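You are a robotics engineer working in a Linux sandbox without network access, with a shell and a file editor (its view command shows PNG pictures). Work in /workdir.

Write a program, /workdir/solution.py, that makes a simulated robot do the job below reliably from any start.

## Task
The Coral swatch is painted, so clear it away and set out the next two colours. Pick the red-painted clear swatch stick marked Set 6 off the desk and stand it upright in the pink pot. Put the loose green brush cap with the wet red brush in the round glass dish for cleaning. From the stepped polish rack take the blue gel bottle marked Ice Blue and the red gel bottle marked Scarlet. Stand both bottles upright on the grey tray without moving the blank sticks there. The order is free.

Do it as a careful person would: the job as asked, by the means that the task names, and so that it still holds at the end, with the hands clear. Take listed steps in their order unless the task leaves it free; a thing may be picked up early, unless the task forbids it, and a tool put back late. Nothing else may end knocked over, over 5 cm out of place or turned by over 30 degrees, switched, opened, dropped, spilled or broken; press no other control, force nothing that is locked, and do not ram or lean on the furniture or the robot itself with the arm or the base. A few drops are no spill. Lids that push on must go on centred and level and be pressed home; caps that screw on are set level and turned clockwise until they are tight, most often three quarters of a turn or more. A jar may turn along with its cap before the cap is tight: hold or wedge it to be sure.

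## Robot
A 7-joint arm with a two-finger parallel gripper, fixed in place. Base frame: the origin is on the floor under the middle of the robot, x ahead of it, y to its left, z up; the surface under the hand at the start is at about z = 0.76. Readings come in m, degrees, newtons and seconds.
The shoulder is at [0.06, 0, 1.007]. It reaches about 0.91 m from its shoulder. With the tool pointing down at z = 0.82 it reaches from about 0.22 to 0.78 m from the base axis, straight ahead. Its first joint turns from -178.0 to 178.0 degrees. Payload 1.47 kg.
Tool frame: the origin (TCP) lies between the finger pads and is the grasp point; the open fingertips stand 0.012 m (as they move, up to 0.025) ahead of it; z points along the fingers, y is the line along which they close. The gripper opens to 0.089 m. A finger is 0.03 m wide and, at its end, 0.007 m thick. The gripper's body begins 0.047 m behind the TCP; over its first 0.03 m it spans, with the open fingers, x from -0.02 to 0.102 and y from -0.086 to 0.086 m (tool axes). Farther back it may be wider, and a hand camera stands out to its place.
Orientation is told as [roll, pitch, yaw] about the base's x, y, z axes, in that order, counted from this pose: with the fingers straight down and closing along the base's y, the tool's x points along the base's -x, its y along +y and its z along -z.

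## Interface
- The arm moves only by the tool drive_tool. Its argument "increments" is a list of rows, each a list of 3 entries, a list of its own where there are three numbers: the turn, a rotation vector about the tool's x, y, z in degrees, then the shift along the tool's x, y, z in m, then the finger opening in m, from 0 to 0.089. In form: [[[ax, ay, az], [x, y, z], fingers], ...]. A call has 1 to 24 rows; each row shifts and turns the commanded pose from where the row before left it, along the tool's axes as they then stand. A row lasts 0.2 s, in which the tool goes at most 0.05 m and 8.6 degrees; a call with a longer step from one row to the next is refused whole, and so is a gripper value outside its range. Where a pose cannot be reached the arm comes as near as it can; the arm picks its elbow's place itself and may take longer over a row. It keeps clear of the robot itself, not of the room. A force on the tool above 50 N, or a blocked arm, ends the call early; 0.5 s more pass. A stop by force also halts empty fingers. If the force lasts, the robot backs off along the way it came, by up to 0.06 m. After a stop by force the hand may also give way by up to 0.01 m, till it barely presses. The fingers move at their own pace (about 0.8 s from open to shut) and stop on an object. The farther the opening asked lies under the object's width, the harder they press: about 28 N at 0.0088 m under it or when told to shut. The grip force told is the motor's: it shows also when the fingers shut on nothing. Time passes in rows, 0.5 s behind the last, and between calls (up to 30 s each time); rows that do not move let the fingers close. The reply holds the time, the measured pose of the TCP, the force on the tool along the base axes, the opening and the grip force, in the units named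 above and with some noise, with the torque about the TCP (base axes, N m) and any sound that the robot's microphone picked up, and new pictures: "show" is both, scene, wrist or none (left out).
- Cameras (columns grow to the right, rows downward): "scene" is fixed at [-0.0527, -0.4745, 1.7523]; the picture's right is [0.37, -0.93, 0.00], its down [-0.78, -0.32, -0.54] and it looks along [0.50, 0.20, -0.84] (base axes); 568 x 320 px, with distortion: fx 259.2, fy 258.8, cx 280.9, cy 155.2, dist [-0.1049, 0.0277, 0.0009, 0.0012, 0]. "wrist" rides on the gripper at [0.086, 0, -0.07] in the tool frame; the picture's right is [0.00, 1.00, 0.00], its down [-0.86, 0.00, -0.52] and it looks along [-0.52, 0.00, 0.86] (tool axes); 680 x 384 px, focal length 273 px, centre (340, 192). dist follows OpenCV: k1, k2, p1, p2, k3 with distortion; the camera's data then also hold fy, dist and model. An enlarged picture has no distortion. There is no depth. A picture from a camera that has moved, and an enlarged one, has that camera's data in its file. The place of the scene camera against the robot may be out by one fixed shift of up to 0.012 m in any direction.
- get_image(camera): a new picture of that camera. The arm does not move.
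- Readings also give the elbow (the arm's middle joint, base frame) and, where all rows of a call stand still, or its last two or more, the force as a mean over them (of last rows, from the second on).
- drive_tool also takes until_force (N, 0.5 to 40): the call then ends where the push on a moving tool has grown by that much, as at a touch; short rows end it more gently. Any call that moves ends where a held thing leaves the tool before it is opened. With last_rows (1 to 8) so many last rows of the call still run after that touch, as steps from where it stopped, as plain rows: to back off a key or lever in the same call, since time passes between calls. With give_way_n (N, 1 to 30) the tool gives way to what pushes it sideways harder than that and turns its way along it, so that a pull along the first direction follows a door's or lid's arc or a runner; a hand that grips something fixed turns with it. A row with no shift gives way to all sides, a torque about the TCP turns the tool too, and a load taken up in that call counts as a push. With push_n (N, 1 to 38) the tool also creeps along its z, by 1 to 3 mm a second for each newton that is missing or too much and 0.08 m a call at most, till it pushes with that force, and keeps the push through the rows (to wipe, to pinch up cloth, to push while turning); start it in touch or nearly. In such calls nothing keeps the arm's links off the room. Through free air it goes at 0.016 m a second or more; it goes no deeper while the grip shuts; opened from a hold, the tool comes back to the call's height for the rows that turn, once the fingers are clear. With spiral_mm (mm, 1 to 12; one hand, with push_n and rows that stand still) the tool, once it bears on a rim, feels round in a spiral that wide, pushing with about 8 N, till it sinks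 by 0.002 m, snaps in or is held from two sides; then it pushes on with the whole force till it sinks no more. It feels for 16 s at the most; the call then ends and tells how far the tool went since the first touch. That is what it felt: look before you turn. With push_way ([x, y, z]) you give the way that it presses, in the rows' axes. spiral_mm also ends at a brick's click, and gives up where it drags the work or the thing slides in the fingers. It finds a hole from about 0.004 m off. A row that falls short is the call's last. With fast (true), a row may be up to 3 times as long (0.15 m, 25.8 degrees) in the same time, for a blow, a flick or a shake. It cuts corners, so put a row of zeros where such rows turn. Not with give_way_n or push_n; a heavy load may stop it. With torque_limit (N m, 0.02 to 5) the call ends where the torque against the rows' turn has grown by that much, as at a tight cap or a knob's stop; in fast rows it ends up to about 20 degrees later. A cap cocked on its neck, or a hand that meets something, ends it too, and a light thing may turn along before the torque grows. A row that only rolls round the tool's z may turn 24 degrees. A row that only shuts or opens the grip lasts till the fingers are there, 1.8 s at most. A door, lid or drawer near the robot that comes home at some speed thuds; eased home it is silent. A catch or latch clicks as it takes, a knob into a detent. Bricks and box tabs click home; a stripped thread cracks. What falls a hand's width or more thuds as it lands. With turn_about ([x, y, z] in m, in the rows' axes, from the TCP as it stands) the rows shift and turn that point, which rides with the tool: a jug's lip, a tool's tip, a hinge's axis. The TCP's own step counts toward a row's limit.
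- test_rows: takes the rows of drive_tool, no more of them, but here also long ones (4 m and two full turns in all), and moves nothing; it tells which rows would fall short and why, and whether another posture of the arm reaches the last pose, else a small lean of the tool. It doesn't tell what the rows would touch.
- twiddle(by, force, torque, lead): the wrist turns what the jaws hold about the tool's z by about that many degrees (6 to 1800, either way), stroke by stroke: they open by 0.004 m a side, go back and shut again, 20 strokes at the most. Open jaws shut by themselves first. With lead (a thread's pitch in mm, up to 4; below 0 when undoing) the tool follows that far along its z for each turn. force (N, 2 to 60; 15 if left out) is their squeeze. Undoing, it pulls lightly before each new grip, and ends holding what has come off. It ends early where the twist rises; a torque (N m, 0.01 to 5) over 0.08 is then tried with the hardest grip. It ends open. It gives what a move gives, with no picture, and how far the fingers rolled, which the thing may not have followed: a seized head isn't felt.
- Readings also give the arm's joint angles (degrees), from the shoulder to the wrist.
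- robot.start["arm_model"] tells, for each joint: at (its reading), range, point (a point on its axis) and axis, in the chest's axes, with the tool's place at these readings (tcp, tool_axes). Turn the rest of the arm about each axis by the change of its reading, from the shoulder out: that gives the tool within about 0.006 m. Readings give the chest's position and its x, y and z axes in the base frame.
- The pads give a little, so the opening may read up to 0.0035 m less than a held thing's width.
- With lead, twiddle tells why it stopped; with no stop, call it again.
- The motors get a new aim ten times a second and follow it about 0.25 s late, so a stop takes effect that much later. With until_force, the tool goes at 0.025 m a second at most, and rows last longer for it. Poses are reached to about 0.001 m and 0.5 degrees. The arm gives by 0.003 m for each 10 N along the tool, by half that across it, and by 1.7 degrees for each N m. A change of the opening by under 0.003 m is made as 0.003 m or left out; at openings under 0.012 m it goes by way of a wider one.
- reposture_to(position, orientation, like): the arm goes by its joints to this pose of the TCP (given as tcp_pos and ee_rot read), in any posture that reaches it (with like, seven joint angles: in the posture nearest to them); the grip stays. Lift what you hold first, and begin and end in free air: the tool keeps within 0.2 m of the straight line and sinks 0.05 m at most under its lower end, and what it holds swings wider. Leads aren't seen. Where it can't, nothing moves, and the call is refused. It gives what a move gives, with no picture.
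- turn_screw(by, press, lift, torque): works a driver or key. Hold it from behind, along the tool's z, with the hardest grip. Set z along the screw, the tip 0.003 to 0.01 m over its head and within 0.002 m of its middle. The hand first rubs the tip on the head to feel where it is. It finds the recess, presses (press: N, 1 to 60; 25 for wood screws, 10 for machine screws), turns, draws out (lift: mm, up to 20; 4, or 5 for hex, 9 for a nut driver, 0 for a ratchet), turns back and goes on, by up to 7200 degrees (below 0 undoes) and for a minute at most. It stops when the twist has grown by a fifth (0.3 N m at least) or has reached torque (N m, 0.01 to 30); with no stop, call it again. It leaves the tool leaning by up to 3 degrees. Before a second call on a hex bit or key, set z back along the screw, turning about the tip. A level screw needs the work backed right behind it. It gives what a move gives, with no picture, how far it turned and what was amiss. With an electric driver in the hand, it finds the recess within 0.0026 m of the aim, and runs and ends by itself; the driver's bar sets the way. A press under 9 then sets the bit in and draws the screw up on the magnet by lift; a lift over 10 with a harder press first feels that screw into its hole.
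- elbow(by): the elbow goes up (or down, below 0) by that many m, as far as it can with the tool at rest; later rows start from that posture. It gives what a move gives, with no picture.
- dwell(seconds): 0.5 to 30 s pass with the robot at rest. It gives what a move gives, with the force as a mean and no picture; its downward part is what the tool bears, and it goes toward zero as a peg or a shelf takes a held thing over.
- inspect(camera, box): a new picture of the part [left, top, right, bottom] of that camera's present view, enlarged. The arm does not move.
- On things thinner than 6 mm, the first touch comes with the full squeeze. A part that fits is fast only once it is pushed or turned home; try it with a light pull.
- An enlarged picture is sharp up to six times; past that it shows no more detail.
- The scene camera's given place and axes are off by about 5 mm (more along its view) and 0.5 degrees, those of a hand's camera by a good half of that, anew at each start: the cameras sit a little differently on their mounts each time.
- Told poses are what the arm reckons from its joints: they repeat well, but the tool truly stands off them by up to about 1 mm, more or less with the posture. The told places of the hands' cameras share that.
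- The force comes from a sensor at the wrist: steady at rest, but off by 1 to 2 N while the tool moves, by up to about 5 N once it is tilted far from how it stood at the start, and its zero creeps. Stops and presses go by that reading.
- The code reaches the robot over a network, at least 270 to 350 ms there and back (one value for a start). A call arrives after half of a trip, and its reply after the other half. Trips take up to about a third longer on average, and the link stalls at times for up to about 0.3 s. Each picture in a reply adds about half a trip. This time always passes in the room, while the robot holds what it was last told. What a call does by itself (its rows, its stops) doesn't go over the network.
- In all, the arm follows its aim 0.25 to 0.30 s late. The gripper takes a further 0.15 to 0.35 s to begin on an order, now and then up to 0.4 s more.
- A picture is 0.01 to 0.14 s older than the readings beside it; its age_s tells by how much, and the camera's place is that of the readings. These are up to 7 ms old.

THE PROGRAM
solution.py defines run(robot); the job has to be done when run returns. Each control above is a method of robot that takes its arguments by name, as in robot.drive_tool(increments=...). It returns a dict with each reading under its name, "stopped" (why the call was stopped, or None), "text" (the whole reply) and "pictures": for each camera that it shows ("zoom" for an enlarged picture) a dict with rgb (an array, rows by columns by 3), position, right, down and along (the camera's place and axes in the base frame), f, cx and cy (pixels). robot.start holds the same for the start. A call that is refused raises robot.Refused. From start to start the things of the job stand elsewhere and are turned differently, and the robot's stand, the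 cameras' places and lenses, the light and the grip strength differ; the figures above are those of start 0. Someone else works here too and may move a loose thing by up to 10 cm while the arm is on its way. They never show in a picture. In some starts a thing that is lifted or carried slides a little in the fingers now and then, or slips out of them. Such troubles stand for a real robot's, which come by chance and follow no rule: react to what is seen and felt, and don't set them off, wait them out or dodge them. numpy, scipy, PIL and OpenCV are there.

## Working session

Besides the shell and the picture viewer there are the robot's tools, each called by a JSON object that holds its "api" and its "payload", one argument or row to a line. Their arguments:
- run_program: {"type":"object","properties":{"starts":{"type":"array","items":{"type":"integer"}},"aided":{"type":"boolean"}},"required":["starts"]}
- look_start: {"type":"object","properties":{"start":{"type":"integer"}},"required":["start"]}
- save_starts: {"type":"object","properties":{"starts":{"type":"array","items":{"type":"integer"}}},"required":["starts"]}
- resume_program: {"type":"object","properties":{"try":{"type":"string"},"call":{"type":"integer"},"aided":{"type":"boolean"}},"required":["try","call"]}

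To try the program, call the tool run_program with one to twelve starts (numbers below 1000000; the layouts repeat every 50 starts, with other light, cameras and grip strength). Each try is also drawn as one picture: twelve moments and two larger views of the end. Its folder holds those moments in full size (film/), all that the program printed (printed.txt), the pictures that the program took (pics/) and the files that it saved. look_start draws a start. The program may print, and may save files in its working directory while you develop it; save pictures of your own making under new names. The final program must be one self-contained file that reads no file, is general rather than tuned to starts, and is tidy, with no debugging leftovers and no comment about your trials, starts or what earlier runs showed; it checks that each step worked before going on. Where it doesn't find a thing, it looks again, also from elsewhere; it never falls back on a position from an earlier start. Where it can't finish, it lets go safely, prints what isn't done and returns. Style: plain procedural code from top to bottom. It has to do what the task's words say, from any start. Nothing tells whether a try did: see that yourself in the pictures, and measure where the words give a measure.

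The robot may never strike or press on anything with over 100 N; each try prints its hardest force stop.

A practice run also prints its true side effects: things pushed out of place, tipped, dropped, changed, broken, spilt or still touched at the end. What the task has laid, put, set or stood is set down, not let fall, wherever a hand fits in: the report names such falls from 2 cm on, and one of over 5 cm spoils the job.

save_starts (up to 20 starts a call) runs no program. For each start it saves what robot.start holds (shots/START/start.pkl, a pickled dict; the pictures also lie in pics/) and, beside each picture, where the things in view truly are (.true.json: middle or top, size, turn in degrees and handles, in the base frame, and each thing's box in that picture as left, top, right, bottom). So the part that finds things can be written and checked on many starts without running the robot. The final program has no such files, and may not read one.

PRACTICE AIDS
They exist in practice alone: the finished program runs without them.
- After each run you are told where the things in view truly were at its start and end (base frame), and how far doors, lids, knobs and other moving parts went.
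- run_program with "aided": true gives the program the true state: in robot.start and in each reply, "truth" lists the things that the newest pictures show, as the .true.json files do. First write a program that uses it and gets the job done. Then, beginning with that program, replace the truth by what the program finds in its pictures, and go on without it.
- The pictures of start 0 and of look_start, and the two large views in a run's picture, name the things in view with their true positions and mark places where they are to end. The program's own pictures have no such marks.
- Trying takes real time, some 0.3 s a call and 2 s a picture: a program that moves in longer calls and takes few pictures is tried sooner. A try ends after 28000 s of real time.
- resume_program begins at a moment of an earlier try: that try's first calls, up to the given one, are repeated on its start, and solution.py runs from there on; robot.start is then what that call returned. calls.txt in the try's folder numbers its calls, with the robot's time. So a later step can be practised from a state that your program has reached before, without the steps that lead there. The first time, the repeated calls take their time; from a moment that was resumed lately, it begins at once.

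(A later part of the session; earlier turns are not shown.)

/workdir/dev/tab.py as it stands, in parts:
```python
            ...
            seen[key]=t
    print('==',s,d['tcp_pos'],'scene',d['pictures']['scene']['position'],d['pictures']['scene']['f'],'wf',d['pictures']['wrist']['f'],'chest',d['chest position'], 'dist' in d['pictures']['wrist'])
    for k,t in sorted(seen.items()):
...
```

```bash
cd /workdir; cat > dev/lib0.py <<'E'
import numpy as np, cv2, pickle, time
from scipy.spatial.transform import Rotation as Rot
np.set_printoptions(precision=4, suppress=True, linewidth=160)
DOWN = np.diag([-1.0, 1.0, -1.0])
S = {}
def rot_of(e): return Rot.from_euler('xyz', e, degrees=True).as_matrix() @ DOWN
def euler_of(R): return Rot.from_matrix(R @ DOWN).as_euler('xyz', degrees=True)
def Rz(a): return Rot.from_euler('z', a, degrees=True).as_matrix()
def Ry(a): return Rot.from_euler('y', a, degrees=True).as_matrix()
def attitude(head, lean, spin=180):
    """fingers lean from straight down toward heading; spin 180 has the camera on the heading side"""
    return Rz(head) @ Ry(-lean) @ Rz(spin) @ DOWN
def note(r):
    S['r'] = r; S['p'] = np.array(r['tcp_pos']); S['R'] = rot_of(r['ee_rot']); S['q'] = np.array(r['joint angles'])
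    return r
def begin(robot):
    S['robot'] = robot; S['m'] = robot.start.get('arm_model'); S['w'] = 0.089; note(robot.start); S['n']=0
def fk(q, m=None, chest=np.array([0,0,1.007])):
    m = m or S['m']
    R = np.eye(3); t = np.zeros(3); pts=[]; axs=[]
    for a, p, ax, qi in zip(m['at'], m['point'], m['axis'], q):
        p = np.array(p); ax = np.array(ax)/np.linalg.norm(ax)
        pts.append(R @ p + t + chest); axs.append(R @ ax)
        Q = Rot.from_rotvec(ax*np.radians(qi-a)).as_matrix()
        t = R @ (p - Q @ p) + t; R = R @ Q
    return R @ np.array(m['tcp']) + t + chest, R @ np.array(m['tool_axes']).T, np.array(pts), np.array(axs)
def ik(p, R, q0, m=None, it=100):
    m = m or S['m']; q = np.array(q0, float); rng = np.array(m['range'])
    for i in range(it):
        pp, RR, pts, axs = fk(q, m)
        e = np.r_[p-pp, 0.3*Rot.from_matrix(R @ RR.T).as_rotvec()]
        if np.linalg.norm(e) < 2e-4: return q, True
        J = np.vstack([np.cross(axs, pp-pts).T, 0.3*axs.T])
        dq = J.T @ np.linalg.solve(J @ J.T + 1e-4*np.eye(6), e)
        dq *= min(1, 0.25/np.abs(dq).max())
        q = np.clip(q+np.degrees(dq), rng[:,0]+1, rng[:,1]-1)
    return q, False
def rows_to(p0, R0, p1, R1, w, step=0.045, turn=8.0):
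    rv = Rot.from_matrix(R0.T @ R1).as_rotvec()
    n = int(max(1, np.ceil(np.linalg.norm(p1-p0)/step), np.ceil(np.degrees(np.linalg.norm(rv))/turn)))
    rows=[]
    for i in range(n):
        Ri = R0 @ Rot.from_rotvec(rv*i/n).as_matrix()
        rows.append([np.degrees(rv/n).tolist(), (Ri.T @ (p1-p0)/n).tolist(), w])
    return rows
def go(p, R=None, w=None, step=0.045, fix=True, **kw):
    p = np.array(p, float); R = S['R'] if R is None else R
    if w is not None: S['w'] = w
    rows = rows_to(S['p'], S['R'], p, R, S['w'], step)
    for i in range(0, len(rows), 24):
        r = note(S['robot'].drive_tool(increments=rows[i:i+24], **kw))
        if r['stopped']: print('STOP', r['stopped']); return r
    e = p-S['p']; a = np.degrees(Rot.from_matrix(S['R'].T @ R).magnitude())
    print('go', p, 'err', e*1000, round(a,2), 'q', S['q'], 'F', r['contact_force'], 'w', r['width'], 't', r['clock'])
    if fix and (np.linalg.norm(e) > 0.003 or a > 1.5): return go(p, R, fix=False)
    return r
def posture(p, R):
    p = np.array(p, float)
    j1 = np.degrees(np.arctan2(p[1], p[0]-0.06))
    best=None
    for j7 in (-120,0,120):
        q, ok = ik(p, R, [j1, 10, 0, 90, 0, 70, j7])
        if ok and (best is None or abs(q[6])<abs(best[6])): best=q
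    print('posture', p, best)
    r = note(S['robot'].reposture_to(position=p.tolist(), orientation=euler_of(R).tolist(), like=best.tolist()))
    print('   ->', S['p'], S['q'], r['stopped'], r['clock'])
    return r
def keep(name, pic):
    pickle.dump((pic, {k:v for k,v in S['r'].items() if k!='pictures'}), open(name+'.pkl','wb'))
    return pic
def shot(name, cam='wrist'):
    r = note(S['robot'].get_image(camera=cam)); return keep(name, r['pictures'][cam])
def project(pic, P):
    d = np.atleast_2d(P) - pic['position']
    z = d @ pic['along']
    x = d @ pic['right']/z; y = d @ pic['down']/z
    if 'dist' in pic:
        k1,k2,p1,p2,k3 = pic['dist']; r2=x*x+y*y; k=1+k1*r2+k2*r2*r2+k3*r2**3
        x,y = x*k+2*p1*x*y+p2*(r2+2*x*x), y*k+p1*(r2+2*y*y)+2*p2*x*y
    return np.c_[pic['cx']+pic['f']*x, pic['cy']+pic.get('fy',pic['f'])*y]
def zoom(name, pic, P, k, cam='wrist'):
    u,v = project(pic, P)[0]; H,W = pic['rgb'].shape[:2]
    w,h = W/k, H/k
    l = float(np.clip(u-w/2,0,W-w)); t = float(np.clip(v-h/2,0,H-h))
    r = S['robot'].inspect(camera=cam, box=[int(l),int(t),int(l+w),int(t+h)])
    z = r['pictures']['zoom']
    print(name, [int(l),int(t),int(l+w),int(t+h)], {a:(b if a!='rgb' else b.shape) for a,b in z.items()})
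    return keep(name, z)
CAM = np.array([0.086,0,-0.07]); LOOK = np.array([-0.517,0,0.856])
def aim(target, R, dist):
    return np.array(target) - R @ (CAM + LOOK*dist)
E
cat > dev/e1.py <<'E'
def run(robot):
    begin(robot)
    T = {t['name']:t for t in robot.start['truth']} if isinstance(robot.start['truth'],list) else None
    print(robot.start['truth'])
    dy=-0.05
    stick=np.array([0.367,-0.412,0.762]); pot=np.array([0.348,-0.155,0.8]); cap=np.array([0.566,-0.386,0.768]); dish=np.array([0.294,-0.673,0.775]); tray=np.array([0.58,-0.645,0.763]); rack=np.array([0.88,0.11,0.82])
    R=attitude(-50,31)
    posture(aim(stick,R,0.35),R)
    go(aim(stick,R,0.2),R); p=shot('stick'); zoom('stickz',p,stick,4)
    go(aim(pot,R,0.25),R); p=shot('pot')
    go(aim(cap,R,0.22),R); p=shot('cap'); zoom('capz',p,cap,5)
    go(aim(tray,R,0.25),R); p=shot('tray'); zoom('trayz',p,tray,2.2)
    go(aim(dish,R,0.22),R); p=shot('dish'); zoom('dishz',p,dish,3.5)
    go([0.45,-0.2,1.05],attitude(-20,31))
    R=attitude(8,75)
    go(aim(rack,R,0.3),R); p=shot('rack'); zoom('rackz',p,rack,2.5); zoom('rackz2',p,[0.84,0.129,0.8],6); zoom('rackz3',p,[0.908,0.088,0.83],6)
    R=attitude(8,55)
    go(aim(rack,R,0.27),R); p=shot('rackb'); zoom('rackbz',p,rack,2.2)
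    print(S['r']['text']); print(S['r'].get('truth'))
    p=shot('scene','scene'); zoom('scenez',p,S['p'],4,'scene')
E
cat dev/lib0.py dev/e1.py > solution.py
```

```text
(no output)
```

{"api": "run_program", "payload": {
  "starts": [0],
  "aided": true
}}

```text
start 0: the program crashed; ended at 6 s after 3 calls; force stops 0; side effects: none; picture: runs/003_start0/film.png
truly, at the start (base frame, m): swatch stick middle [0.367, -0.412, 0.762], turned -35.0 degrees; brush pot middle [0.348, -0.155, 0.798], turned -79.0 degrees; swatch tray top [0.58, -0.645, 0.763], turned -90.0 degrees; brush cap middle [0.566, -0.386, 0.768], turned 16.0 degrees; glass dish middle [0.294, -0.673, 0.775], turned 95.0 degrees; gel polish bottle middle [0.486, -0.307, 0.78], turned -140.0 degrees
truly, at the end (base frame, m): swatch stick middle [0.367, -0.412, 0.762], turned -35.0 degrees; swatch tray top [0.58, -0.645, 0.763], turned -90.0 degrees; brush cap middle [0.566, -0.386, 0.768], turned 16.0 degrees; glass dish middle [0.294, -0.673, 0.775], turned 95.0 degrees; gel polish bottle middle [0.486, -0.307, 0.78], turned -140.0 degrees; base coat bottle middle [0.646, -0.471, 0.78], turned -89.0 degrees; marker pen middle [0.5, -0.111, 0.766], turned 17.0 degrees; business card middle [0.667, -0.396, 0.76], turned -120.0 degrees; swatch tray middle [0.58, -0.645, 0.764], turned -90.0 degrees; business card middle [0.72, -0.428, 0.76], turned -138.0 degrees; gel polish box lid middle [0.614, -0.108, 0.779], turned to -0.0 degrees (shut 0.0, open 150.0); gel polish box middle [0.616, -0.107, 0.769], turned -72.0 degrees; oil brush cap middle [0.754, -0.403, 0.803], turned -70.0 degrees; cuticle oil bottle middle [0.754, -0.404, 0.786], turned -70.0 degrees
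truly, parts that move: gel polish box lid turns from 0 (shut) to 150 (open) degrees: -0 at the start, -0 to -0 on the way, -0 at the end
[{'name': 'swatch stick', 'centre': [0.367, -0.412, 0.762], 'size': [0.1, 0.01, 0.003], 'yaw': -35.0, 'tilt': 0, 'foot_top_z': [0.76, 0.763]}, {'name': 'brush pot', 'centre': [0.348, -0.155, 0.798], 'size': [0.066, 0.063, 0.075], 'yaw': -79.0, 'tilt': 0, 'foot_top_z': [0.76, 0.835]}, {'name': 'swatch tray', 'top': [0.58, -0.645, 0.763], 'size': [0.116, 0.14], 'yaw': -90.0}, {'name': 'brush cap', 'centre': [0.566, -0.386, 0.768], 'size': [0.015, 0.015, 0.06], 'yaw': 16.0, 'tilt': 90, 'foot_top_z': [0.76, 0.775]}, {'name': 'glass dish', 'centre': [0.294, -0.673, 0.775], 'size': [0.064, 0.061, 0.031], 'yaw': 95.0, 'tilt': 0, 'foot_top_z': [0.76, 0.791]}, {'name': 'gel polish bottle', 'centre': [0.486, -0.307, 0.78], 'size': [0.022, 0.016, 0.04], 'yaw': -140.0, 'tilt': 0, 'foot_top_z': [0.76, 0.8]}]
posture [ 0.3433 -0.3838  1.0077] [-42.5611 -19.1816 -11.3282 141.6971  -3.3667  26.2223  -1.6945]
   -> [ 0.343  -0.3843  1.0074] [-41.8 -19.1 -12.2 141.7  -3.4  26.1  -2.1] None 3.3
go [ 0.3431 -0.3835  0.8577] err [-0.1163 -0.0977 -0.393 ] 0.22 q [-29.8   1.7 -17.  149.   39.5  -2.1 -36.4] F [0.4, 0.2, 0.4] w 0.0887 t 5.3
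Traceback (most recent call last):
  File "solution.py", line 100, in run
    go(aim(stick,R,0.2),R); p=shot('stick'); zoom('stickz',p,stick,4)
                              ~~~~^^^^^^^^^
  File "solution.py", line 72, in shot
    r = note(S['robot'].get_image(camera=cam)); return keep(name, r['pictures'][cam])
  File "solution.py", line 14, in note
    S['r'] = r; S['p'] = np.array(r['tcp_pos']); S['R'] = rot_of(r['ee_rot']); S['q'] = np.array(r['joint angles'])
                                  ~^^^^^^^^^^^
KeyError: 'tcp_pos'
```

```bash
cd /workdir; sed -i "s/r = note(S\['robot'\].get_image(camera=cam))/r = S['robot'].get_image(camera=cam)/" dev/lib0.py; cat dev/lib0.py dev/e1.py > solution.py
```

```text
(no output)
```

{"api": "run_program", "payload": {
  "starts": [0],
  "aided": true
}}

```text
start 0: the program ran to its end; ended at 33 s after 27 calls; force stops 0; side effects: none; picture: runs/004_start0/film.png
truly, at the start (base frame, m): swatch stick middle [0.367, -0.412, 0.762], turned -35.0 degrees; brush pot middle [0.348, -0.155, 0.798], turned -79.0 degrees; swatch tray top [0.58, -0.645, 0.763], turned -90.0 degrees; brush cap middle [0.566, -0.386, 0.768], turned 16.0 degrees; glass dish middle [0.294, -0.673, 0.775], turned 95.0 degrees; gel polish bottle middle [0.486, -0.307, 0.78], turned -140.0 degrees
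truly, at the end (base frame, m): brush pot middle [0.348, -0.155, 0.798], turned -79.0 degrees; gel polish bottle middle [0.84, 0.129, 0.785], turned -121.0 degrees; swatch tray top [0.58, -0.645, 0.763], turned -90.0 degrees; gel polish bottle middle [0.908, 0.088, 0.817], turned -106.0 degrees; brush cap middle [0.566, -0.386, 0.768], turned 16.0 degrees; glass dish middle [0.294, -0.673, 0.775], turned 95.0 degrees; brush cap middle [0.84, 0.129, 0.799], turned -121.0 degrees; brush cap middle [0.851, 0.091, 0.799], turned -59.0 degrees; brush cap middle [0.838, 0.045, 0.799], turned -86.0 degrees; brush cap middle [0.908, 0.088, 0.831], turned -106.0 degrees; brush cap middle [0.911, 0.132, 0.831], turned -83.0 degrees; brush cap middle [0.912, 0.046, 0.831], turned -98.0 degrees; jar lid middle [0.72, 0.1, 0.781], turned -90.0 degrees; brush cap middle [0.898, 0.18, 0.831], turned -70.0 degrees; brush cap middle [0.854, 0.184, 0.799], turned -92.0 degrees; gel polish bottle middle [0.851, 0.091, 0.785], turned -59.0 degrees
truly, parts that move: gel polish box lid turns from 0 (shut) to 150 (open) degrees: -0 at the start, -0 to -0 on the way, -0 at the end; cleanser pump slides from 0 (shut) to 12 (open) mm: -0 at the start, -0 to -0 on the way, -0 at the end; small foam drawer slides from 0 (shut) to 115 (open) mm: 0 at the start, 0 to 0 on the way, 0 at the end; small sticks drawer slides from 0 (shut) to 115 (open) mm: 0 at the start, 0 to 0 on the way, 0 at the end; small glitter drawer slides from 0 (shut) to 115 (open) mm: 0 at the start, 0 to 0 on the way, 0 at the end; small files drawer slides from 0 (shut) to 115 (open) mm: 0 at the start, 0 to 0 on the way, 0 at the end; small cards drawer slides from 0 (shut) to 115 (open) mm: 0 at the start, 0 to 0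 on the way, 0 at the end; nail tip case lid turns from 0 (shut) to 115 (open) degrees: -0 at the start, -0 to -0 on the way, -0 at the end
h pot', 'centre': [0.348, -0.155, 0.798], 'size': [0.066, 0.063, 0.075], 'yaw': -79.0, 'tilt': 0, 'foot_top_z': [0.76, 0.835]}, {'name': 'gel polish bottle', 'centre': [0.84, 0.129, 0.785], 'size': [0.022, 0.016, 0.04], 'yaw': -121.0, 'tilt': 0, 'foot_top_z': [0.765, 0.805]}, {'name': 'swatch tray', 'top': [0.58, -0.645, 0.763], 'size': [0.116, 0.14], 'yaw': -90.0}, {'name': 'gel polish bottle', 'centre': [0.908, 0.088, 0.817], 'size': [0.022, 0.016, 0.04], 'yaw': -106.0, 'tilt': 0, 'foot_top_z': [0.797, 0.837]}, {'name': 'brush cap', 'centre': [0.566, -0.386, 0.768], 'size': [0.015, 0.015, 0.06], 'yaw': 16.0, 'tilt': 90, 'foot_top_z': [0.76, 0.775]}, {'name': 'glass dish', 'centre': [0.294, -0.673, 0.775], 'size': [0.064, 0.061, 0.031], 'yaw': 95.0, 'tilt': 0, 'foot_top_z': [0.76, 0.791]}, {'name': 'brush cap', 'centre': [0.84, 0.129, 0.799], 'size': [0.015, 0.015, 0.06], 'yaw': -121.0, 'tilt': 0, 'foot_top_z': [0.769, 0.829]}, {'name': 'brush cap', 'centre': [0.851, 0.091, 0.799], 'size': [0.015, 0.015, 0.06], 'yaw': -59.0, 'tilt': 0, 'foot_top_z': [0.769, 0.829]}, {'name': 'brush cap', 'centre': [0.838, 0.045, 0.799], 'size': [0.015, 0.015, 0.06], 'yaw': -86.0, 'tilt': 0, 'foot_top_z': [0.769, 0.829]}, {'name': 'brush cap', 'centre': [0.908, 0.088, 0.831], 'size': [0.015, 0.015, 0.06], 'yaw': -106.0, 'tilt': 0, 'foot_top_z': [0.801, 0.861]}, {'name': 'brush cap', 'centre': [0.911, 0.132, 0.831], 'size': [0.015, 0.015, 0.06], 'yaw': -83.0, 'tilt': 0, 'foot_top_z': [0.801, 0.861]}, {'name': 'brush cap', 'centre': [0.912, 0.046, 0.831], 'size': [0.015, 0.015, 0.06], 'yaw': -98.0, 'tilt': 0, 'foot_top_z': [0.801, 0.861]}, {'name': 'jar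 lid', 'centre': [0.72, 0.1, 0.781], 'size': [0.038, 0.04, 0.01], 'yaw': -90.0, 'tilt': 0, 'foot_top_z': [0.776, 0.786]}, {'name': 'brush cap', 'centre': [0.898, 0.18, 0.831], 'size': [0.015, 0.015, 0.06], 'yaw': -70.0, 'tilt': 0, 'foot_top_z': [0.801, 0.861]}, {'name': 'brush cap', 'centre': [0.854, 0.184, 0.799], 'size': [0.015, 0.015, 0.06], 'yaw': -92.0, 'tilt': 0, 'foot_top_z': [0.769, 0.829]}, {'name': 'gel polish bottle', 'centre': [0.851, 0.091, 0.785], 'size': [0.022, 0.016, 0.04], 'yaw': -59.0, 'tilt': 0, 'foot_top_z': [0.765, 0.805]}]
scenez [163, 30, 305, 110] {'position': array([-0.0527, -0.4745,  1.7523]), 'right': array([ 0.3746, -0.9272,  0.    ]), 'down': array([-0.7799, -0.3151, -0.5408]), 'along': array([ 0.5014,  0.2026, -0.8412]), 'f': 960.1, 'cx': 467.6, 'cy': 487.4, 'age_s': 0.084, 'rgb': (319, 568, 3)}
```

```bash
cd /workdir; ls runs/004_start0 runs/004_start0/pics; cut -c1-330 runs/004_start0/printed.txt; cat runs/004_start0/calls.txt | head -8
cat > dev/sheet.py <<'E'
import sys,pickle,cv2,numpy as np,os
def load(f):
    if f.endswith('.pkl'):
        d=pickle.load(open(f,'rb')); return d[0]['rgb'][:,:,::-1].copy()
    return cv2.imread(f)
out=sys.argv[1]; n=int(sys.argv[2]); sc=float(sys.argv[3])
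ims=[]
for f in sys.argv[4:]:
    im=load(f); im=cv2.resize(im,(int(680*sc),int(384*sc)),interpolation=cv2.INTER_CUBIC if sc>1 else cv2.INTER_AREA)
    cv2.putText(im,os.path.basename(f)[:-4],(5,16),0,0.5,(0,255,255),1); ims.append(im)
while len(ims)%n: ims.append(ims[0]*0)
cv2.imwrite(out,np.vstack([np.hstack(ims[i:i+n]) for i in range(0,len(ims),n)]))
E
cd runs/004_start0; python3 ../../dev/sheet.py ../../dev/a.png 2 1.2 stick.pkl stickz.pkl cap.pkl capz.pkl tray.pkl trayz.pkl dishz.pkl pot.pkl; python3 ../../dev/sheet.py ../../dev/b.png 2 1.3 rack.pkl rackz.pkl rackz2.pkl rackz3.pkl rackb.pkl rackbz.pkl
```

```text
runs/004_start0:
calls.txt
cap.pkl
capz.pkl
dish.pkl
dishz.pkl
film
film.png
pics
pot.pkl
printed.txt
rack.pkl
rackb.pkl
rackbz.pkl
rackz.pkl
rackz2.pkl
rackz3.pkl
scene.pkl
scenez.pkl
solution.py
stick.pkl
stickz.pkl
tray.pkl
trayz.pkl

runs/004_start0/pics:
000_scene.json
000_scene.png
000_wrist.json
000_wrist.png
004_wrist.json
004_wrist.png
005_zoom.json
005_zoom.png
007_wrist.json
007_wrist.png
011_wrist.json
011_wrist.png
012_zoom.json
012_zoom.png
014_wrist.json
014_wrist.png
015_zoom.json
015_zoom.png
018_wrist.json
018_wrist.png
019_zoom.json
019_zoom.png
023_wrist.json
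023_wrist.png
024_zoom.json
024_zoom.png
025_zoom.json
025_zoom.png
026_zoom.json
026_zoom.png
028_wrist.json
028_wrist.png
029_zoom.json
029_zoom.png
030_scene.json
030_scene.png
031_zoom.json
031_zoom.png
[{'name': 'swatch stick', 'centre': [0.367, -0.412, 0.762], 'size': [0.1, 0.01, 0.003], 'yaw': -35.0, 'tilt': 0, 'foot_top_z': [0.76, 0.763]}, {'name': 'brush pot', 'centre': [0.348, -0.155, 0.798], 'size': [0.066, 0.063, 0.075], 'yaw': -79.0, 'tilt': 0, 'foot_top_z': [0.76, 0.835]}, {'name': 'swatch tray', 'top': [0.58, -0.645,
posture [ 0.3433 -0.3838  1.0077] [-42.5611 -19.1816 -11.3282 141.6971  -3.3667  26.2223  -1.6945]
   -> [ 0.343  -0.3842  1.0082] [-40.8 -19.2 -13.1 141.4  -4.5  26.7  -0.9] None 3.3
go [ 0.3431 -0.3835  0.8577] err [-0.7163 -0.0977  0.007 ] 0.1 q [-29.9   1.9 -16.8 148.8  40.1  -2.  -37.1] F [-0.1, 0.6, 0.3] w 0.0887 t 5.2
stickz [255, 144, 425, 240] {'position': array([ 0.3683, -0.4117,  0.9623]), 'right': array([-0.7681, -0.6403,  0.0044]), 'down': array([-0.6403,  0.7681,  0.0021]), 'along': array([-0.0047, -0.0012, -1.    ]), 'f': 1092.9, 'cx': 340.0, 'cy': 192.0, 'age_s': 0.033, 'rgb': (384, 680, 3)}
go [ 0.3242 -0.1266  0.9457] err [ 0.5571 -0.9851  0.7075] 0.51 q [ 117.    86.  -128.   171.2   55.6   60.2   -7.1] F [0.0, -0.1, 0.1] w 0.0887 t 9.5
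go [ 0.5421 -0.3575  0.8837] err [1.4131 1.4673 2.4072] 0.32 q [ 32.9  48.5 -73.7 117.2  73.3  32.6 -31.5] F [-0.3, 0.0, -0.2] w 0.0887 t 12.5
go [ 0.5421 -0.3575  0.8837] err [-0.8869 -0.6327 -0.7928] 0.22 q [ 33.5  49.3 -74.6 117.   73.6  33.4 -31.1] F [-0.1, 0.2, 0.2] w 0.0887 t 13.5
capz [273, 153, 409, 230] {'position': array([ 0.5681, -0.3856,  0.9886]), 'right': array([-0.7671, -0.6416,  0.004 ]), 'down': array([-0.6416,  0.7671,  0.0057]), 'along': array([-0.0067,  0.0018, -1.    ]), 'f': 1362.6, 'cx': 335.0, 'cy': 194.5, 'age_s': 0.051, 'rgb': (384, 680, 3)}
go [ 0.5562 -0.6166  0.9087] err [-1.2429 -1.5851  0.4075] 0.4 q [-20.5  66.2 -62.8  61.3  70.5  52.3 -29. ] F [0.6, 0.4, -0.1] w 0.0887 t 16.4
trayz [185, 105, 494, 279] {'position': array([ 0.5806, -0.6445,  1.0133]), 'right': array([-0.7661, -0.6427,  0.0003]), 'down': array([-0.6427,  0.7661, -0.0018]), 'along': array([ 0.0009, -0.0016, -1.    ]), 'f': 601.3, 'cx': 341.1, 'cy': 192.0, 'age_s': 0.032, 'rgb': (384, 680, 3)}
go [ 0.2701 -0.6445  0.8907] err [-0.6869  1.4673  0.8072] 0.4 q [-26.3  49.2 -63.6  96.6  80.8  50.8 -71.2] F [-0.1, -0.2, 0.0] w 0.0887 t 20.3
dishz [242, 139, 436, 249] {'position': array([ 0.2945, -0.6737,  0.9952]), 'right': array([-0.767 , -0.6417,  0.0017]), 'down': array([-0.6417,  0.7669, -0.0061]), 'along': array([ 0.0026, -0.0058, -1.    ]), 'f': 953.8, 'cx': 343.5, 'cy': 185.0, 'age_s': 0.04, 'rgb': (384, 680, 3)}
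go [ 0.45 -0.2   1.05] err [ 0.9 -1.3  1.5] 0.32 q [  79.9   57.4 -128.9  137.7   65.6   67.6  -53.8] F [0.0, -0.1, -0.5] w 0.0887 t 24.4
go [0.719  0.0874 0.9351] err [-0.0686 -1.2227 -1.0071] 0.31 q [ 80.7  79.7 -83.8 119.7 163.2  45.2 -89.6] F [0.5, 1.2, -1.5] w 0.0887 t 27.3
rackz [205, 116, 477, 270] {'position': array([0.6743, 0.0819, 1.039 ]), 'right': array([ 0.1417, -0.9899, -0.0026]), 'down': array([-0.7152, -0.1006, -0.6917]), 'along': array([ 0.6845,  0.0998, -0.7222]), 'f': 681.3, 'cx': 337.5, 'cy': 189.5, 'age_s': 0.026, 'rgb': (384, 680, 3)}
rackz2 [262, 199, 375, 263] {'position': array([0.6743, 0.0819, 1.0391]), 'right': array([ 0.1416, -0.9899, -0.0027]), 'down': array([-0.7152, -0.1005, -0.6916]), 'along': array([ 0.6844,  0.0997, -0.7223]), 'f': 1639.4, 'cx': 469.0, 'cy': -42.0, 'age_s': 0.045, 'rgb': (384, 680, 3)}
rackz3 [307, 139, 420, 203] {'position': array([0.6743, 0.0819, 1.0391]), 'right': array([ 0.1416, -0.9899, -0.0026]), 'down': array([-0.7152, -0.1005, -0.6916]), 'along': array([ 0.6844,  0.0997, -0.7223]), 'f': 1639.4, 'cx': 199.0, 'cy': 318.0, 'age_s': 0.02, 'rgb': (384, 680, 3)}
go [0.7797 0.0959 0.9563] err [ 2.0415  1.3096 -1.587 ] 0.22 q [ 67.3  69.4 -83.   99.7 118.3  42.1 -62.6] F [0.7, 0.0, -0.5] w 0.0887 t 31.3
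rackbz [184, 103, 493, 278] {'position': array([0.7696, 0.0948, 1.069 ]), 'right': array([ 0.1348, -0.9909,  0.0018]), 'down': array([-0.9059, -0.124 , -0.4049]), 'along': array([ 0.4015,  0.0529, -0.9143]), 'f': 599.5, 'cx': 343.3, 'cy': 195.3, 'age_s': 0.051, 'rgb': (384, 680, 3)}
clock: 31.3
tcp_pos: [0.7777, 0.0946, 0.9579]
ee_rot: [0.0, 55.1, -172.2]
contact_force: [0.7, 0.0, -0.5]
torque: [0.0, -0.01, -0.01]
width: 0.0887
finger_force: 0.0
joint angles: [67.3, 69.4, -83.0, 99.7, 118.3, 42.1, -62.6]
elbow: [0.2149, 0.2348, 1.1039]
joints allow a turn about the tool's z of: [250.0, -140.0]
chest position: [-0.0, 0.0001, 1.0069]
chest axes: [[1.0, 0.0, 0.0], [0.0, 1.0, 0.0], [0.0, 0.0, 1.0]]
[{'name': 'brush pot', 'centre': [0.348, -0.155, 0.798], 'size': [0.066, 0.063, 0.075], 'yaw': -79.0, 'tilt': 0, 'foot_top_z': [0.76, 0.835]}, {'name': 'gel polish bottle', 'centre': [0.84, 0.129, 0.785], 'size': [0.022, 0.016, 0.04], 'yaw': -121.0, 'tilt': 0, 'foot_top_z': [0.765, 0.805]}, {'name': 'swatch tray', 'top': [0.58, 
scenez [163, 30, 305, 110] {'position': array([-0.0527, -0.4745,  1.7523]), 'right': array([ 0.3746, -0.9272,  0.    ]), 'down': array([-0.7799, -0.3151, -0.5408]), 'along': array([ 0.5014,  0.2026, -0.8412]), 'f': 960.1, 'cx': 467.6, 'cy': 487.4, 'age_s': 0.084, 'rgb': (319, 568, 3)}
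1 3.3 s reposture_to
2 5.2 s drive_tool
3 5.5 s get_image
4 6.0 s inspect
5 9.5 s drive_tool
6 9.8 s get_image
7 12.5 s drive_tool
8 13.5 s drive_tool
```

View /workdir/dev/a.png

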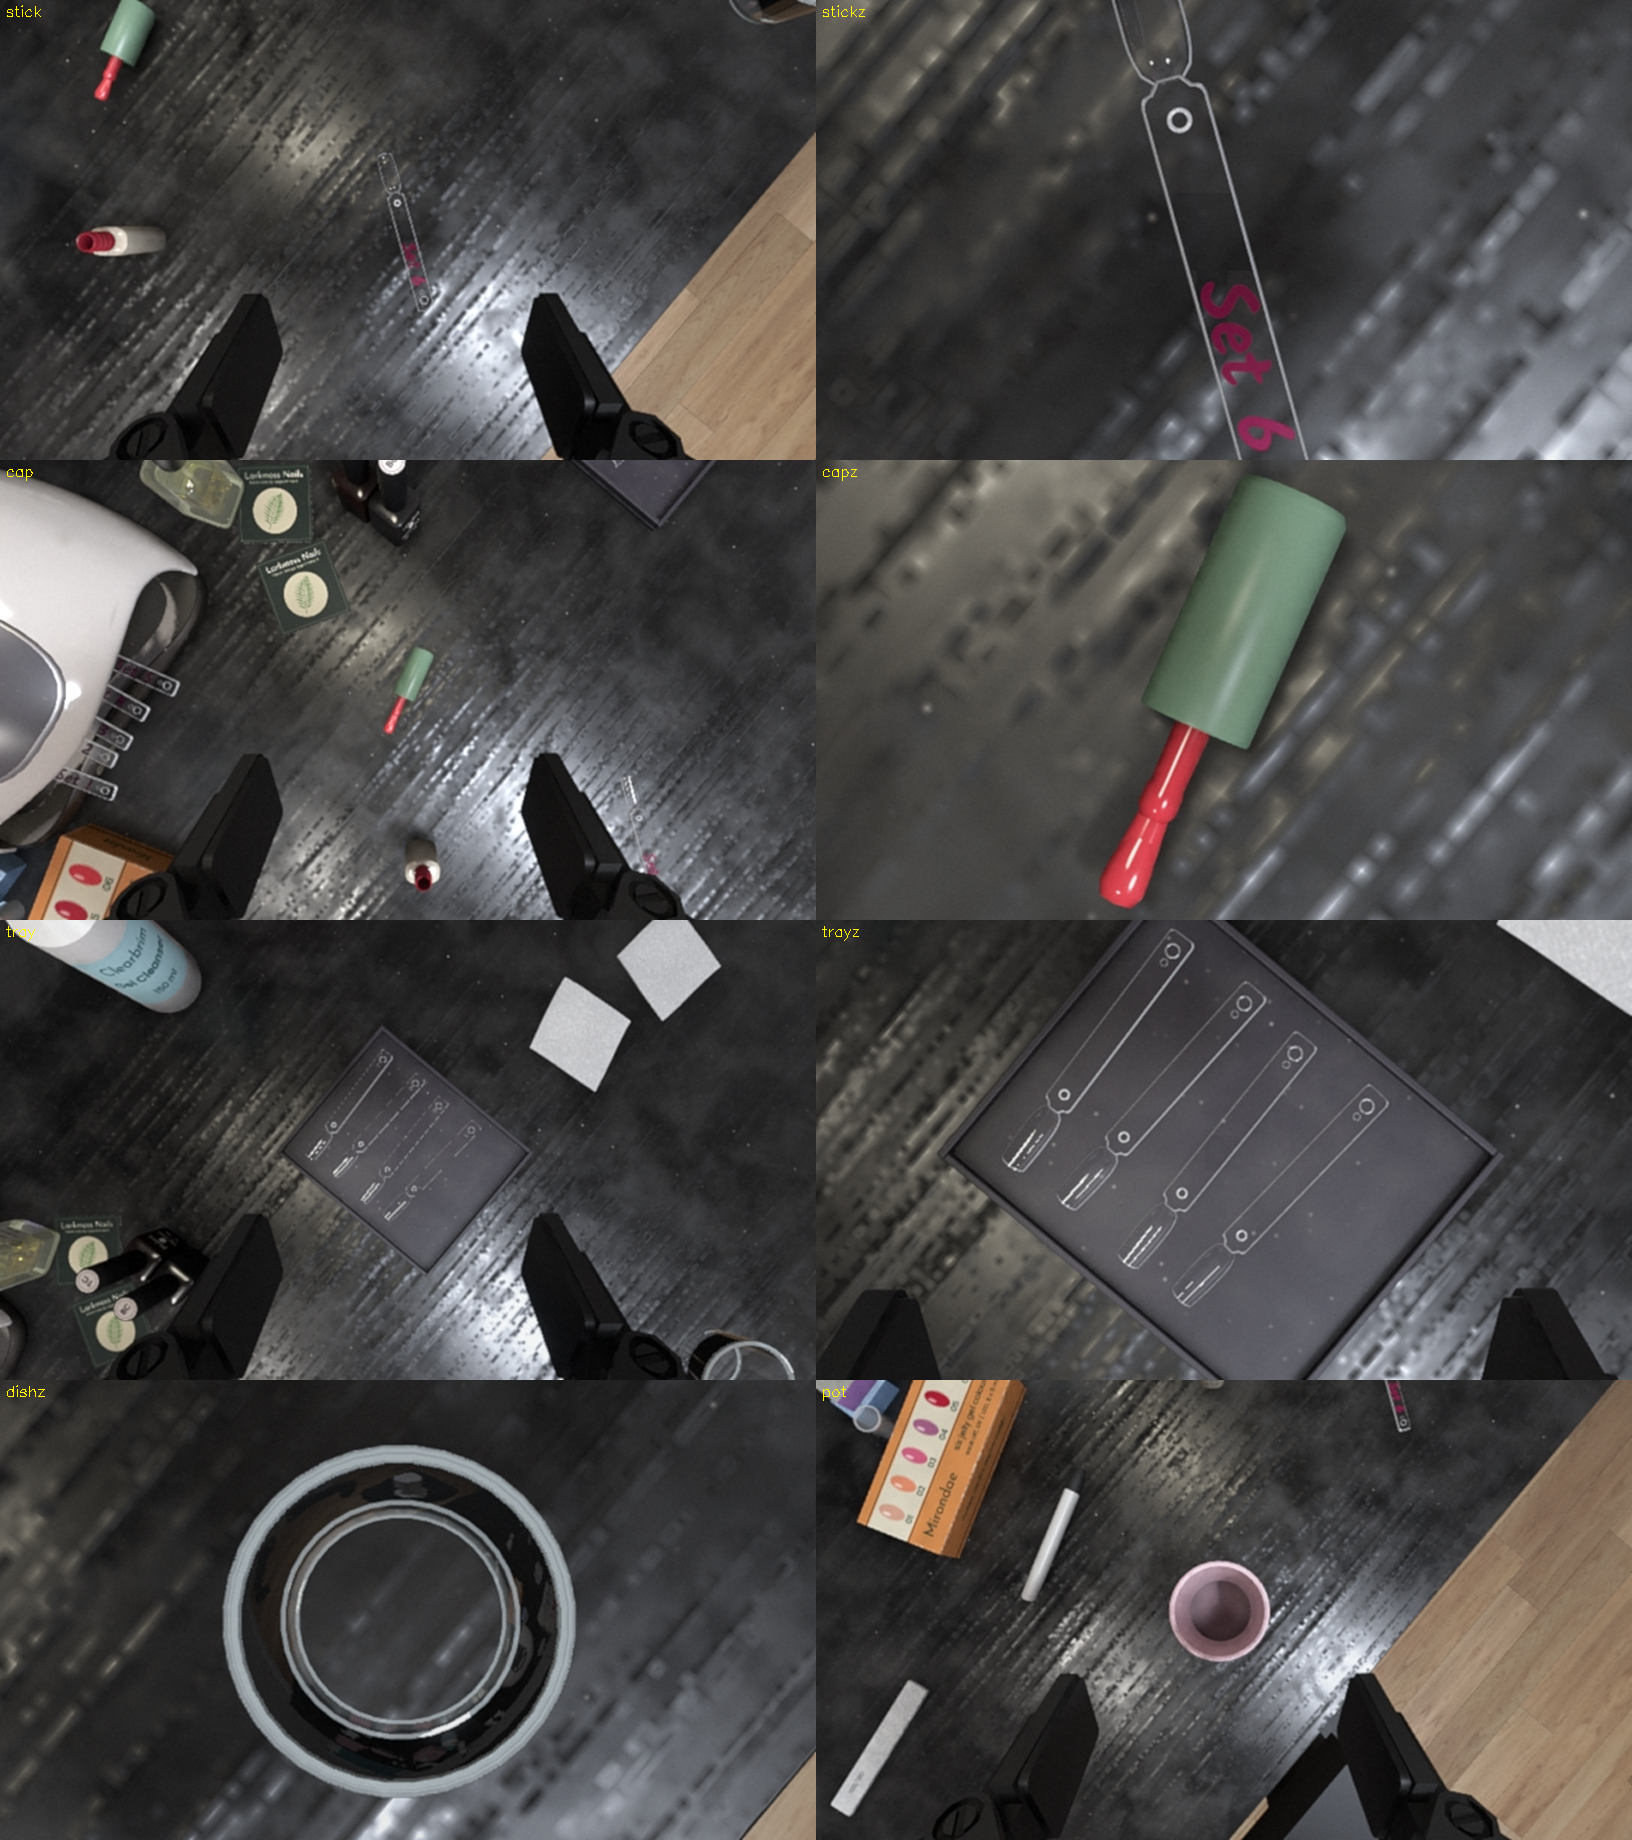

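View /workdir/dev/b.png

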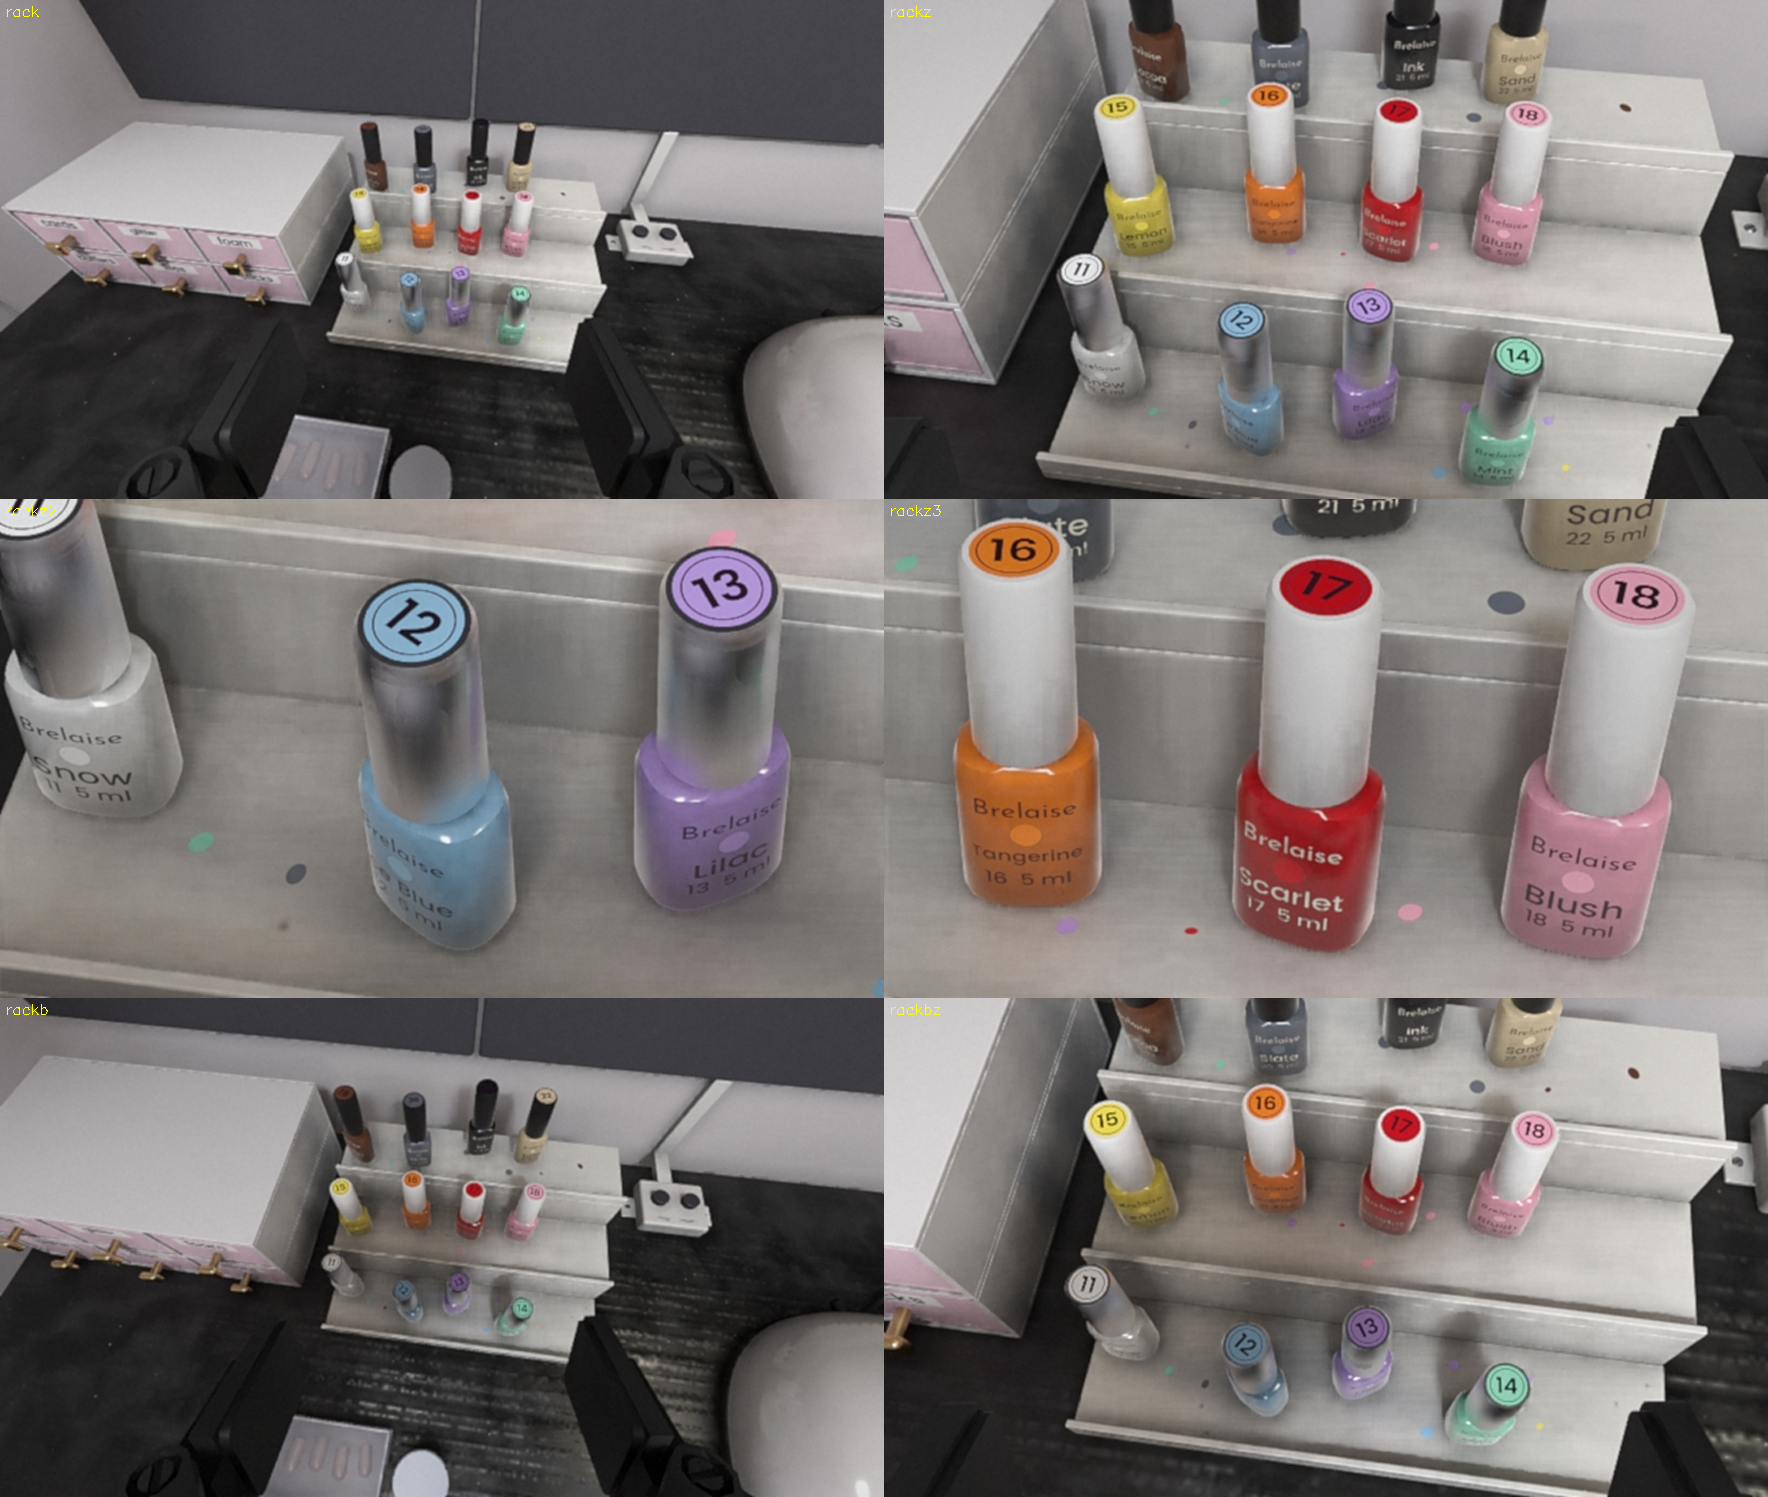

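```bash
cd /workdir; cat > dev/e2.py <<'E'
def touch(dist, f=2.0, d=(0,0,-1), step=0.002):
    n=int(min(24,np.ceil(dist/step)))
    v=(S['R'].T@np.array(d,float)*dist/n).tolist()
    r=note(S['robot'].drive_tool(increments=[[[0,0,0],v,S['w']]]*n, until_force=f))
    print('touch',S['p'],r['ee_rot'],r['contact_force'],r['width'],r['stopped'],r['clock'])
    return r
def still(n=3,w=None):
    if w is not None: S['w']=w
    r=note(S['robot'].drive_tool(increments=[[[0,0,0],[0,0,0],S['w']]]*n))
    print('still',S['p'],r['ee_rot'],r['contact_force'],r['torque'],r['width'],r['finger_force'],r['stopped'],r['clock'])
    return r
def run(robot):
    begin(robot)
    spot=np.array([0.42,-0.52,0.76])
    R=attitude(-55,0)
    posture(spot+[0,0,0.15],R)
    for lean in (0,15,30,45):
        R=attitude(-55,lean)
        l=np.radians(lean)
        h=0.025*np.cos(l)+0.015*np.sin(l)
        go(spot+[0,0,0.07],R,w=0.024)
        go(spot+[0,0,h+0.01],R); still()
        r=touch(0.02); 
        if lean==0: print(r['text'])
        still(); still()
        print('lean',lean,'model',0.76+h)
        if lean in(0,45):
            p=shot('scene%d'%lean,'scene'); zoom('scenez%d'%lean,p,S['p']+[0,0,0.04],5,'scene')
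            p=shot('w%d'%lean); zoom('wz%d'%lean,p,S['p']+R[:,2]*0.015,3)
    stick=np.array([0.367,-0.412,0.762]); t=np.array([np.cos(np.radians(-35)),np.sin(np.radians(-35)),0])
    go(spot+[0,0,0.12],attitude(-55,0),w=0.089)
    R=attitude(-125,-20)
    go(aim(stick,R,0.22),R); p=shot('side'); zoom('sidez',p,stick+t*0.025,6);  zoom('sidez2',p,stick-t*0.025,6)
    R=attitude(-125,20)
    go(aim(stick,R,0.17),R); p=shot('top'); zoom('topz',p,stick,3.2)
E
cat dev/lib0.py dev/e2.py > solution.py
```

```text
(no output)
```

{"api": "run_program", "payload": {
  "starts": [0]
}}

```text
start 0: the program ran to its end; ended at 54 s after 41 calls; force stops 0; side effects: none; picture: runs/005_start0/film.png
truly, at the start (base frame, m): swatch stick middle [0.367, -0.412, 0.762], turned -35.0 degrees; brush pot middle [0.348, -0.155, 0.798], turned -79.0 degrees; swatch tray top [0.58, -0.645, 0.763], turned -90.0 degrees; brush cap middle [0.566, -0.386, 0.768], turned 16.0 degrees; glass dish middle [0.294, -0.673, 0.775], turned 95.0 degrees; gel polish bottle middle [0.486, -0.307, 0.78], turned -140.0 degrees
truly, at the end (base frame, m): swatch stick middle [0.367, -0.412, 0.762], turned -35.0 degrees; brush pot middle [0.348, -0.155, 0.798], turned -79.0 degrees; swatch tray top [0.58, -0.645, 0.763], turned -90.0 degrees; brush cap middle [0.566, -0.386, 0.768], turned 16.0 degrees; glass dish middle [0.294, -0.673, 0.775], turned 95.0 degrees; base coat bottle middle [0.646, -0.471, 0.78], turned -89.0 degrees; business card middle [0.667, -0.396, 0.76], turned -120.0 degrees; swatch tray middle [0.58, -0.645, 0.764], turned -90.0 degrees; business card middle [0.72, -0.428, 0.76], turned -138.0 degrees; gel polish box lid middle [0.614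, -0.108, 0.779], turned to -0.0 degrees (shut 0.0, open 150.0); oil brush cap middle [0.754, -0.403, 0.803], turned -70.0 degrees; cuticle oil bottle middle [0.754, -0.404, 0.786], turned -70.0 degrees; nail lamp middle [0.785, -0.238, 0.807], turned -84.0 degrees; nail buffer middle [0.708, -0.102, 0.779], turned -87.0 degrees; lint-free wipe middle [0.535, -0.802, 0.761], its own corners [[0.497, -0.776, 0.761], [0.511, -0.835, 0.761], [0.572, -0.829, 0.761], [0.558, -0.77, 0.761]], 100% lying open
truly, parts that move: cleanser pump slides from 0 (shut) to 12 (open) mm: -0 at the start, -0 to -0 on the way, -0 at the end; gel polish box lid turns from 0 (shut) to 150 (open) degrees: -0 at the start, -0 to -0 on the way, -0 at the end
  35.5   2.4 123.9   3.  -24.3  -3.8] F [0.2, 0.1, 0.5] w 0.0241 t 35.8
still [ 0.42   -0.521   0.7992] [0.3, 44.8, 125.1] [-0.2, 0.4, 0.0] [-0.05, -0.04, 0.0] 0.0241 0.1 None 37.2
touch [ 0.4199 -0.5214  0.7892] [0.3, 44.7, 125.1] [-0.3, 0.2, 0.4] 0.0241 stopped in row 8: the force on the tool changed by as much as was asked; the commanded pose now lies on the row's line, as far along as the tool got 39.5
still [ 0.42   -0.5215  0.7892] [0.3, 44.7, 125.1] [-0.1, 0.3, 0.1] [-0.03, -0.02, -0.01] 0.0241 0.1 None 40.9
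still [ 0.42   -0.5216  0.7892] [0.3, 44.8, 125.1] [-0.2, 0.1, 0.0] [-0.01, -0.02, 0.0] 0.0241 0.2 None 42.3
lean 45 model 0.7882842712474619
scenez45 [280, 160, 394, 224] {'position': array([-0.0527, -0.4745,  1.7523]), 'right': array([ 0.3746, -0.9272,  0.    ]), 'down': array([-0.7799, -0.3151, -0.5408]), 'along': array([ 0.5014,  0.2026, -0.8412]), 'f': 1256.0, 'cx': 5.3, 'cy': -23.2, 'age_s': 0.092, 'rgb': (319, 568, 3)}
wz45 [228, 196, 454, 324] {'position': array([ 0.4277, -0.5302,  0.9003]), 'right': array([-0.8211, -0.5708,  0.0063]), 'down': array([-0.5558,  0.797 , -0.2365]), 'along': array([ 0.1299, -0.1977, -0.9716]), 'f': 819.7, 'cx': 337.0, 'cy': -12.0, 'age_s': 0.026, 'rgb': (384, 680, 3)}
go [ 0.42 -0.52  0.88] err [ 0.8 -0.7 -0.5] 0.51 q [-52.8  35.7  -3.5  81.5   2.4  62.4  -1.4] F [-0.2, 0.6, 0.1] w 0.0887 t 46.1
go [ 0.3288 -0.4665  0.8637] err [0.1372 0.3978 0.3968] 0.4 q [-56.3  28.  -12.5  96.8  23.9  69.3  45.8] F [0.7, 0.5, -0.4] w 0.0887 t 49.0
sidez [251, 160, 364, 224] {'position': array([ 0.2694, -0.5522,  0.9002]), 'right': array([-0.8204,  0.5717,  0.0046]), 'down': array([0.363 , 0.5148, 0.7767]), 'along': array([ 0.4417,  0.6389, -0.6299]), 'f': 1639.4, 'cx': 535.0, 'cy': 192.0, 'age_s': 0.023, 'rgb': (384, 680, 3)}
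sidez2 [313, 160, 427, 224] {'position': array([ 0.2694, -0.5523,  0.9002]), 'right': array([-0.8205,  0.5716,  0.0046]), 'down': array([0.363 , 0.5148, 0.7767]), 'along': array([ 0.4416,  0.6389, -0.6299]), 'f': 1629.8, 'cx': 161.1, 'cy': 192.0, 'age_s': 0.042, 'rgb': (384, 680, 3)}
go [ 0.3808 -0.3923  0.8336] err [-0.1036  0.1033  0.112 ] 0.1 q [-22.7  17.4 -22.7 122.4 -20.7  40.1  96.4] F [0.0, 0.2, 0.4] w 0.0887 t 52.5
topz [233, 131, 445, 251] {'position': array([ 0.3484, -0.4385,  0.9295]), 'right': array([-0.8193,  0.5732,  0.0001]), 'down': array([0.5627, 0.8042, 0.1914]), 'along': array([ 0.1096,  0.1569, -0.9815]), 'f': 874.3, 'cx': 343.2, 'cy': 195.2, 'age_s': 0.04, 'rgb': (384, 680, 3)}
```

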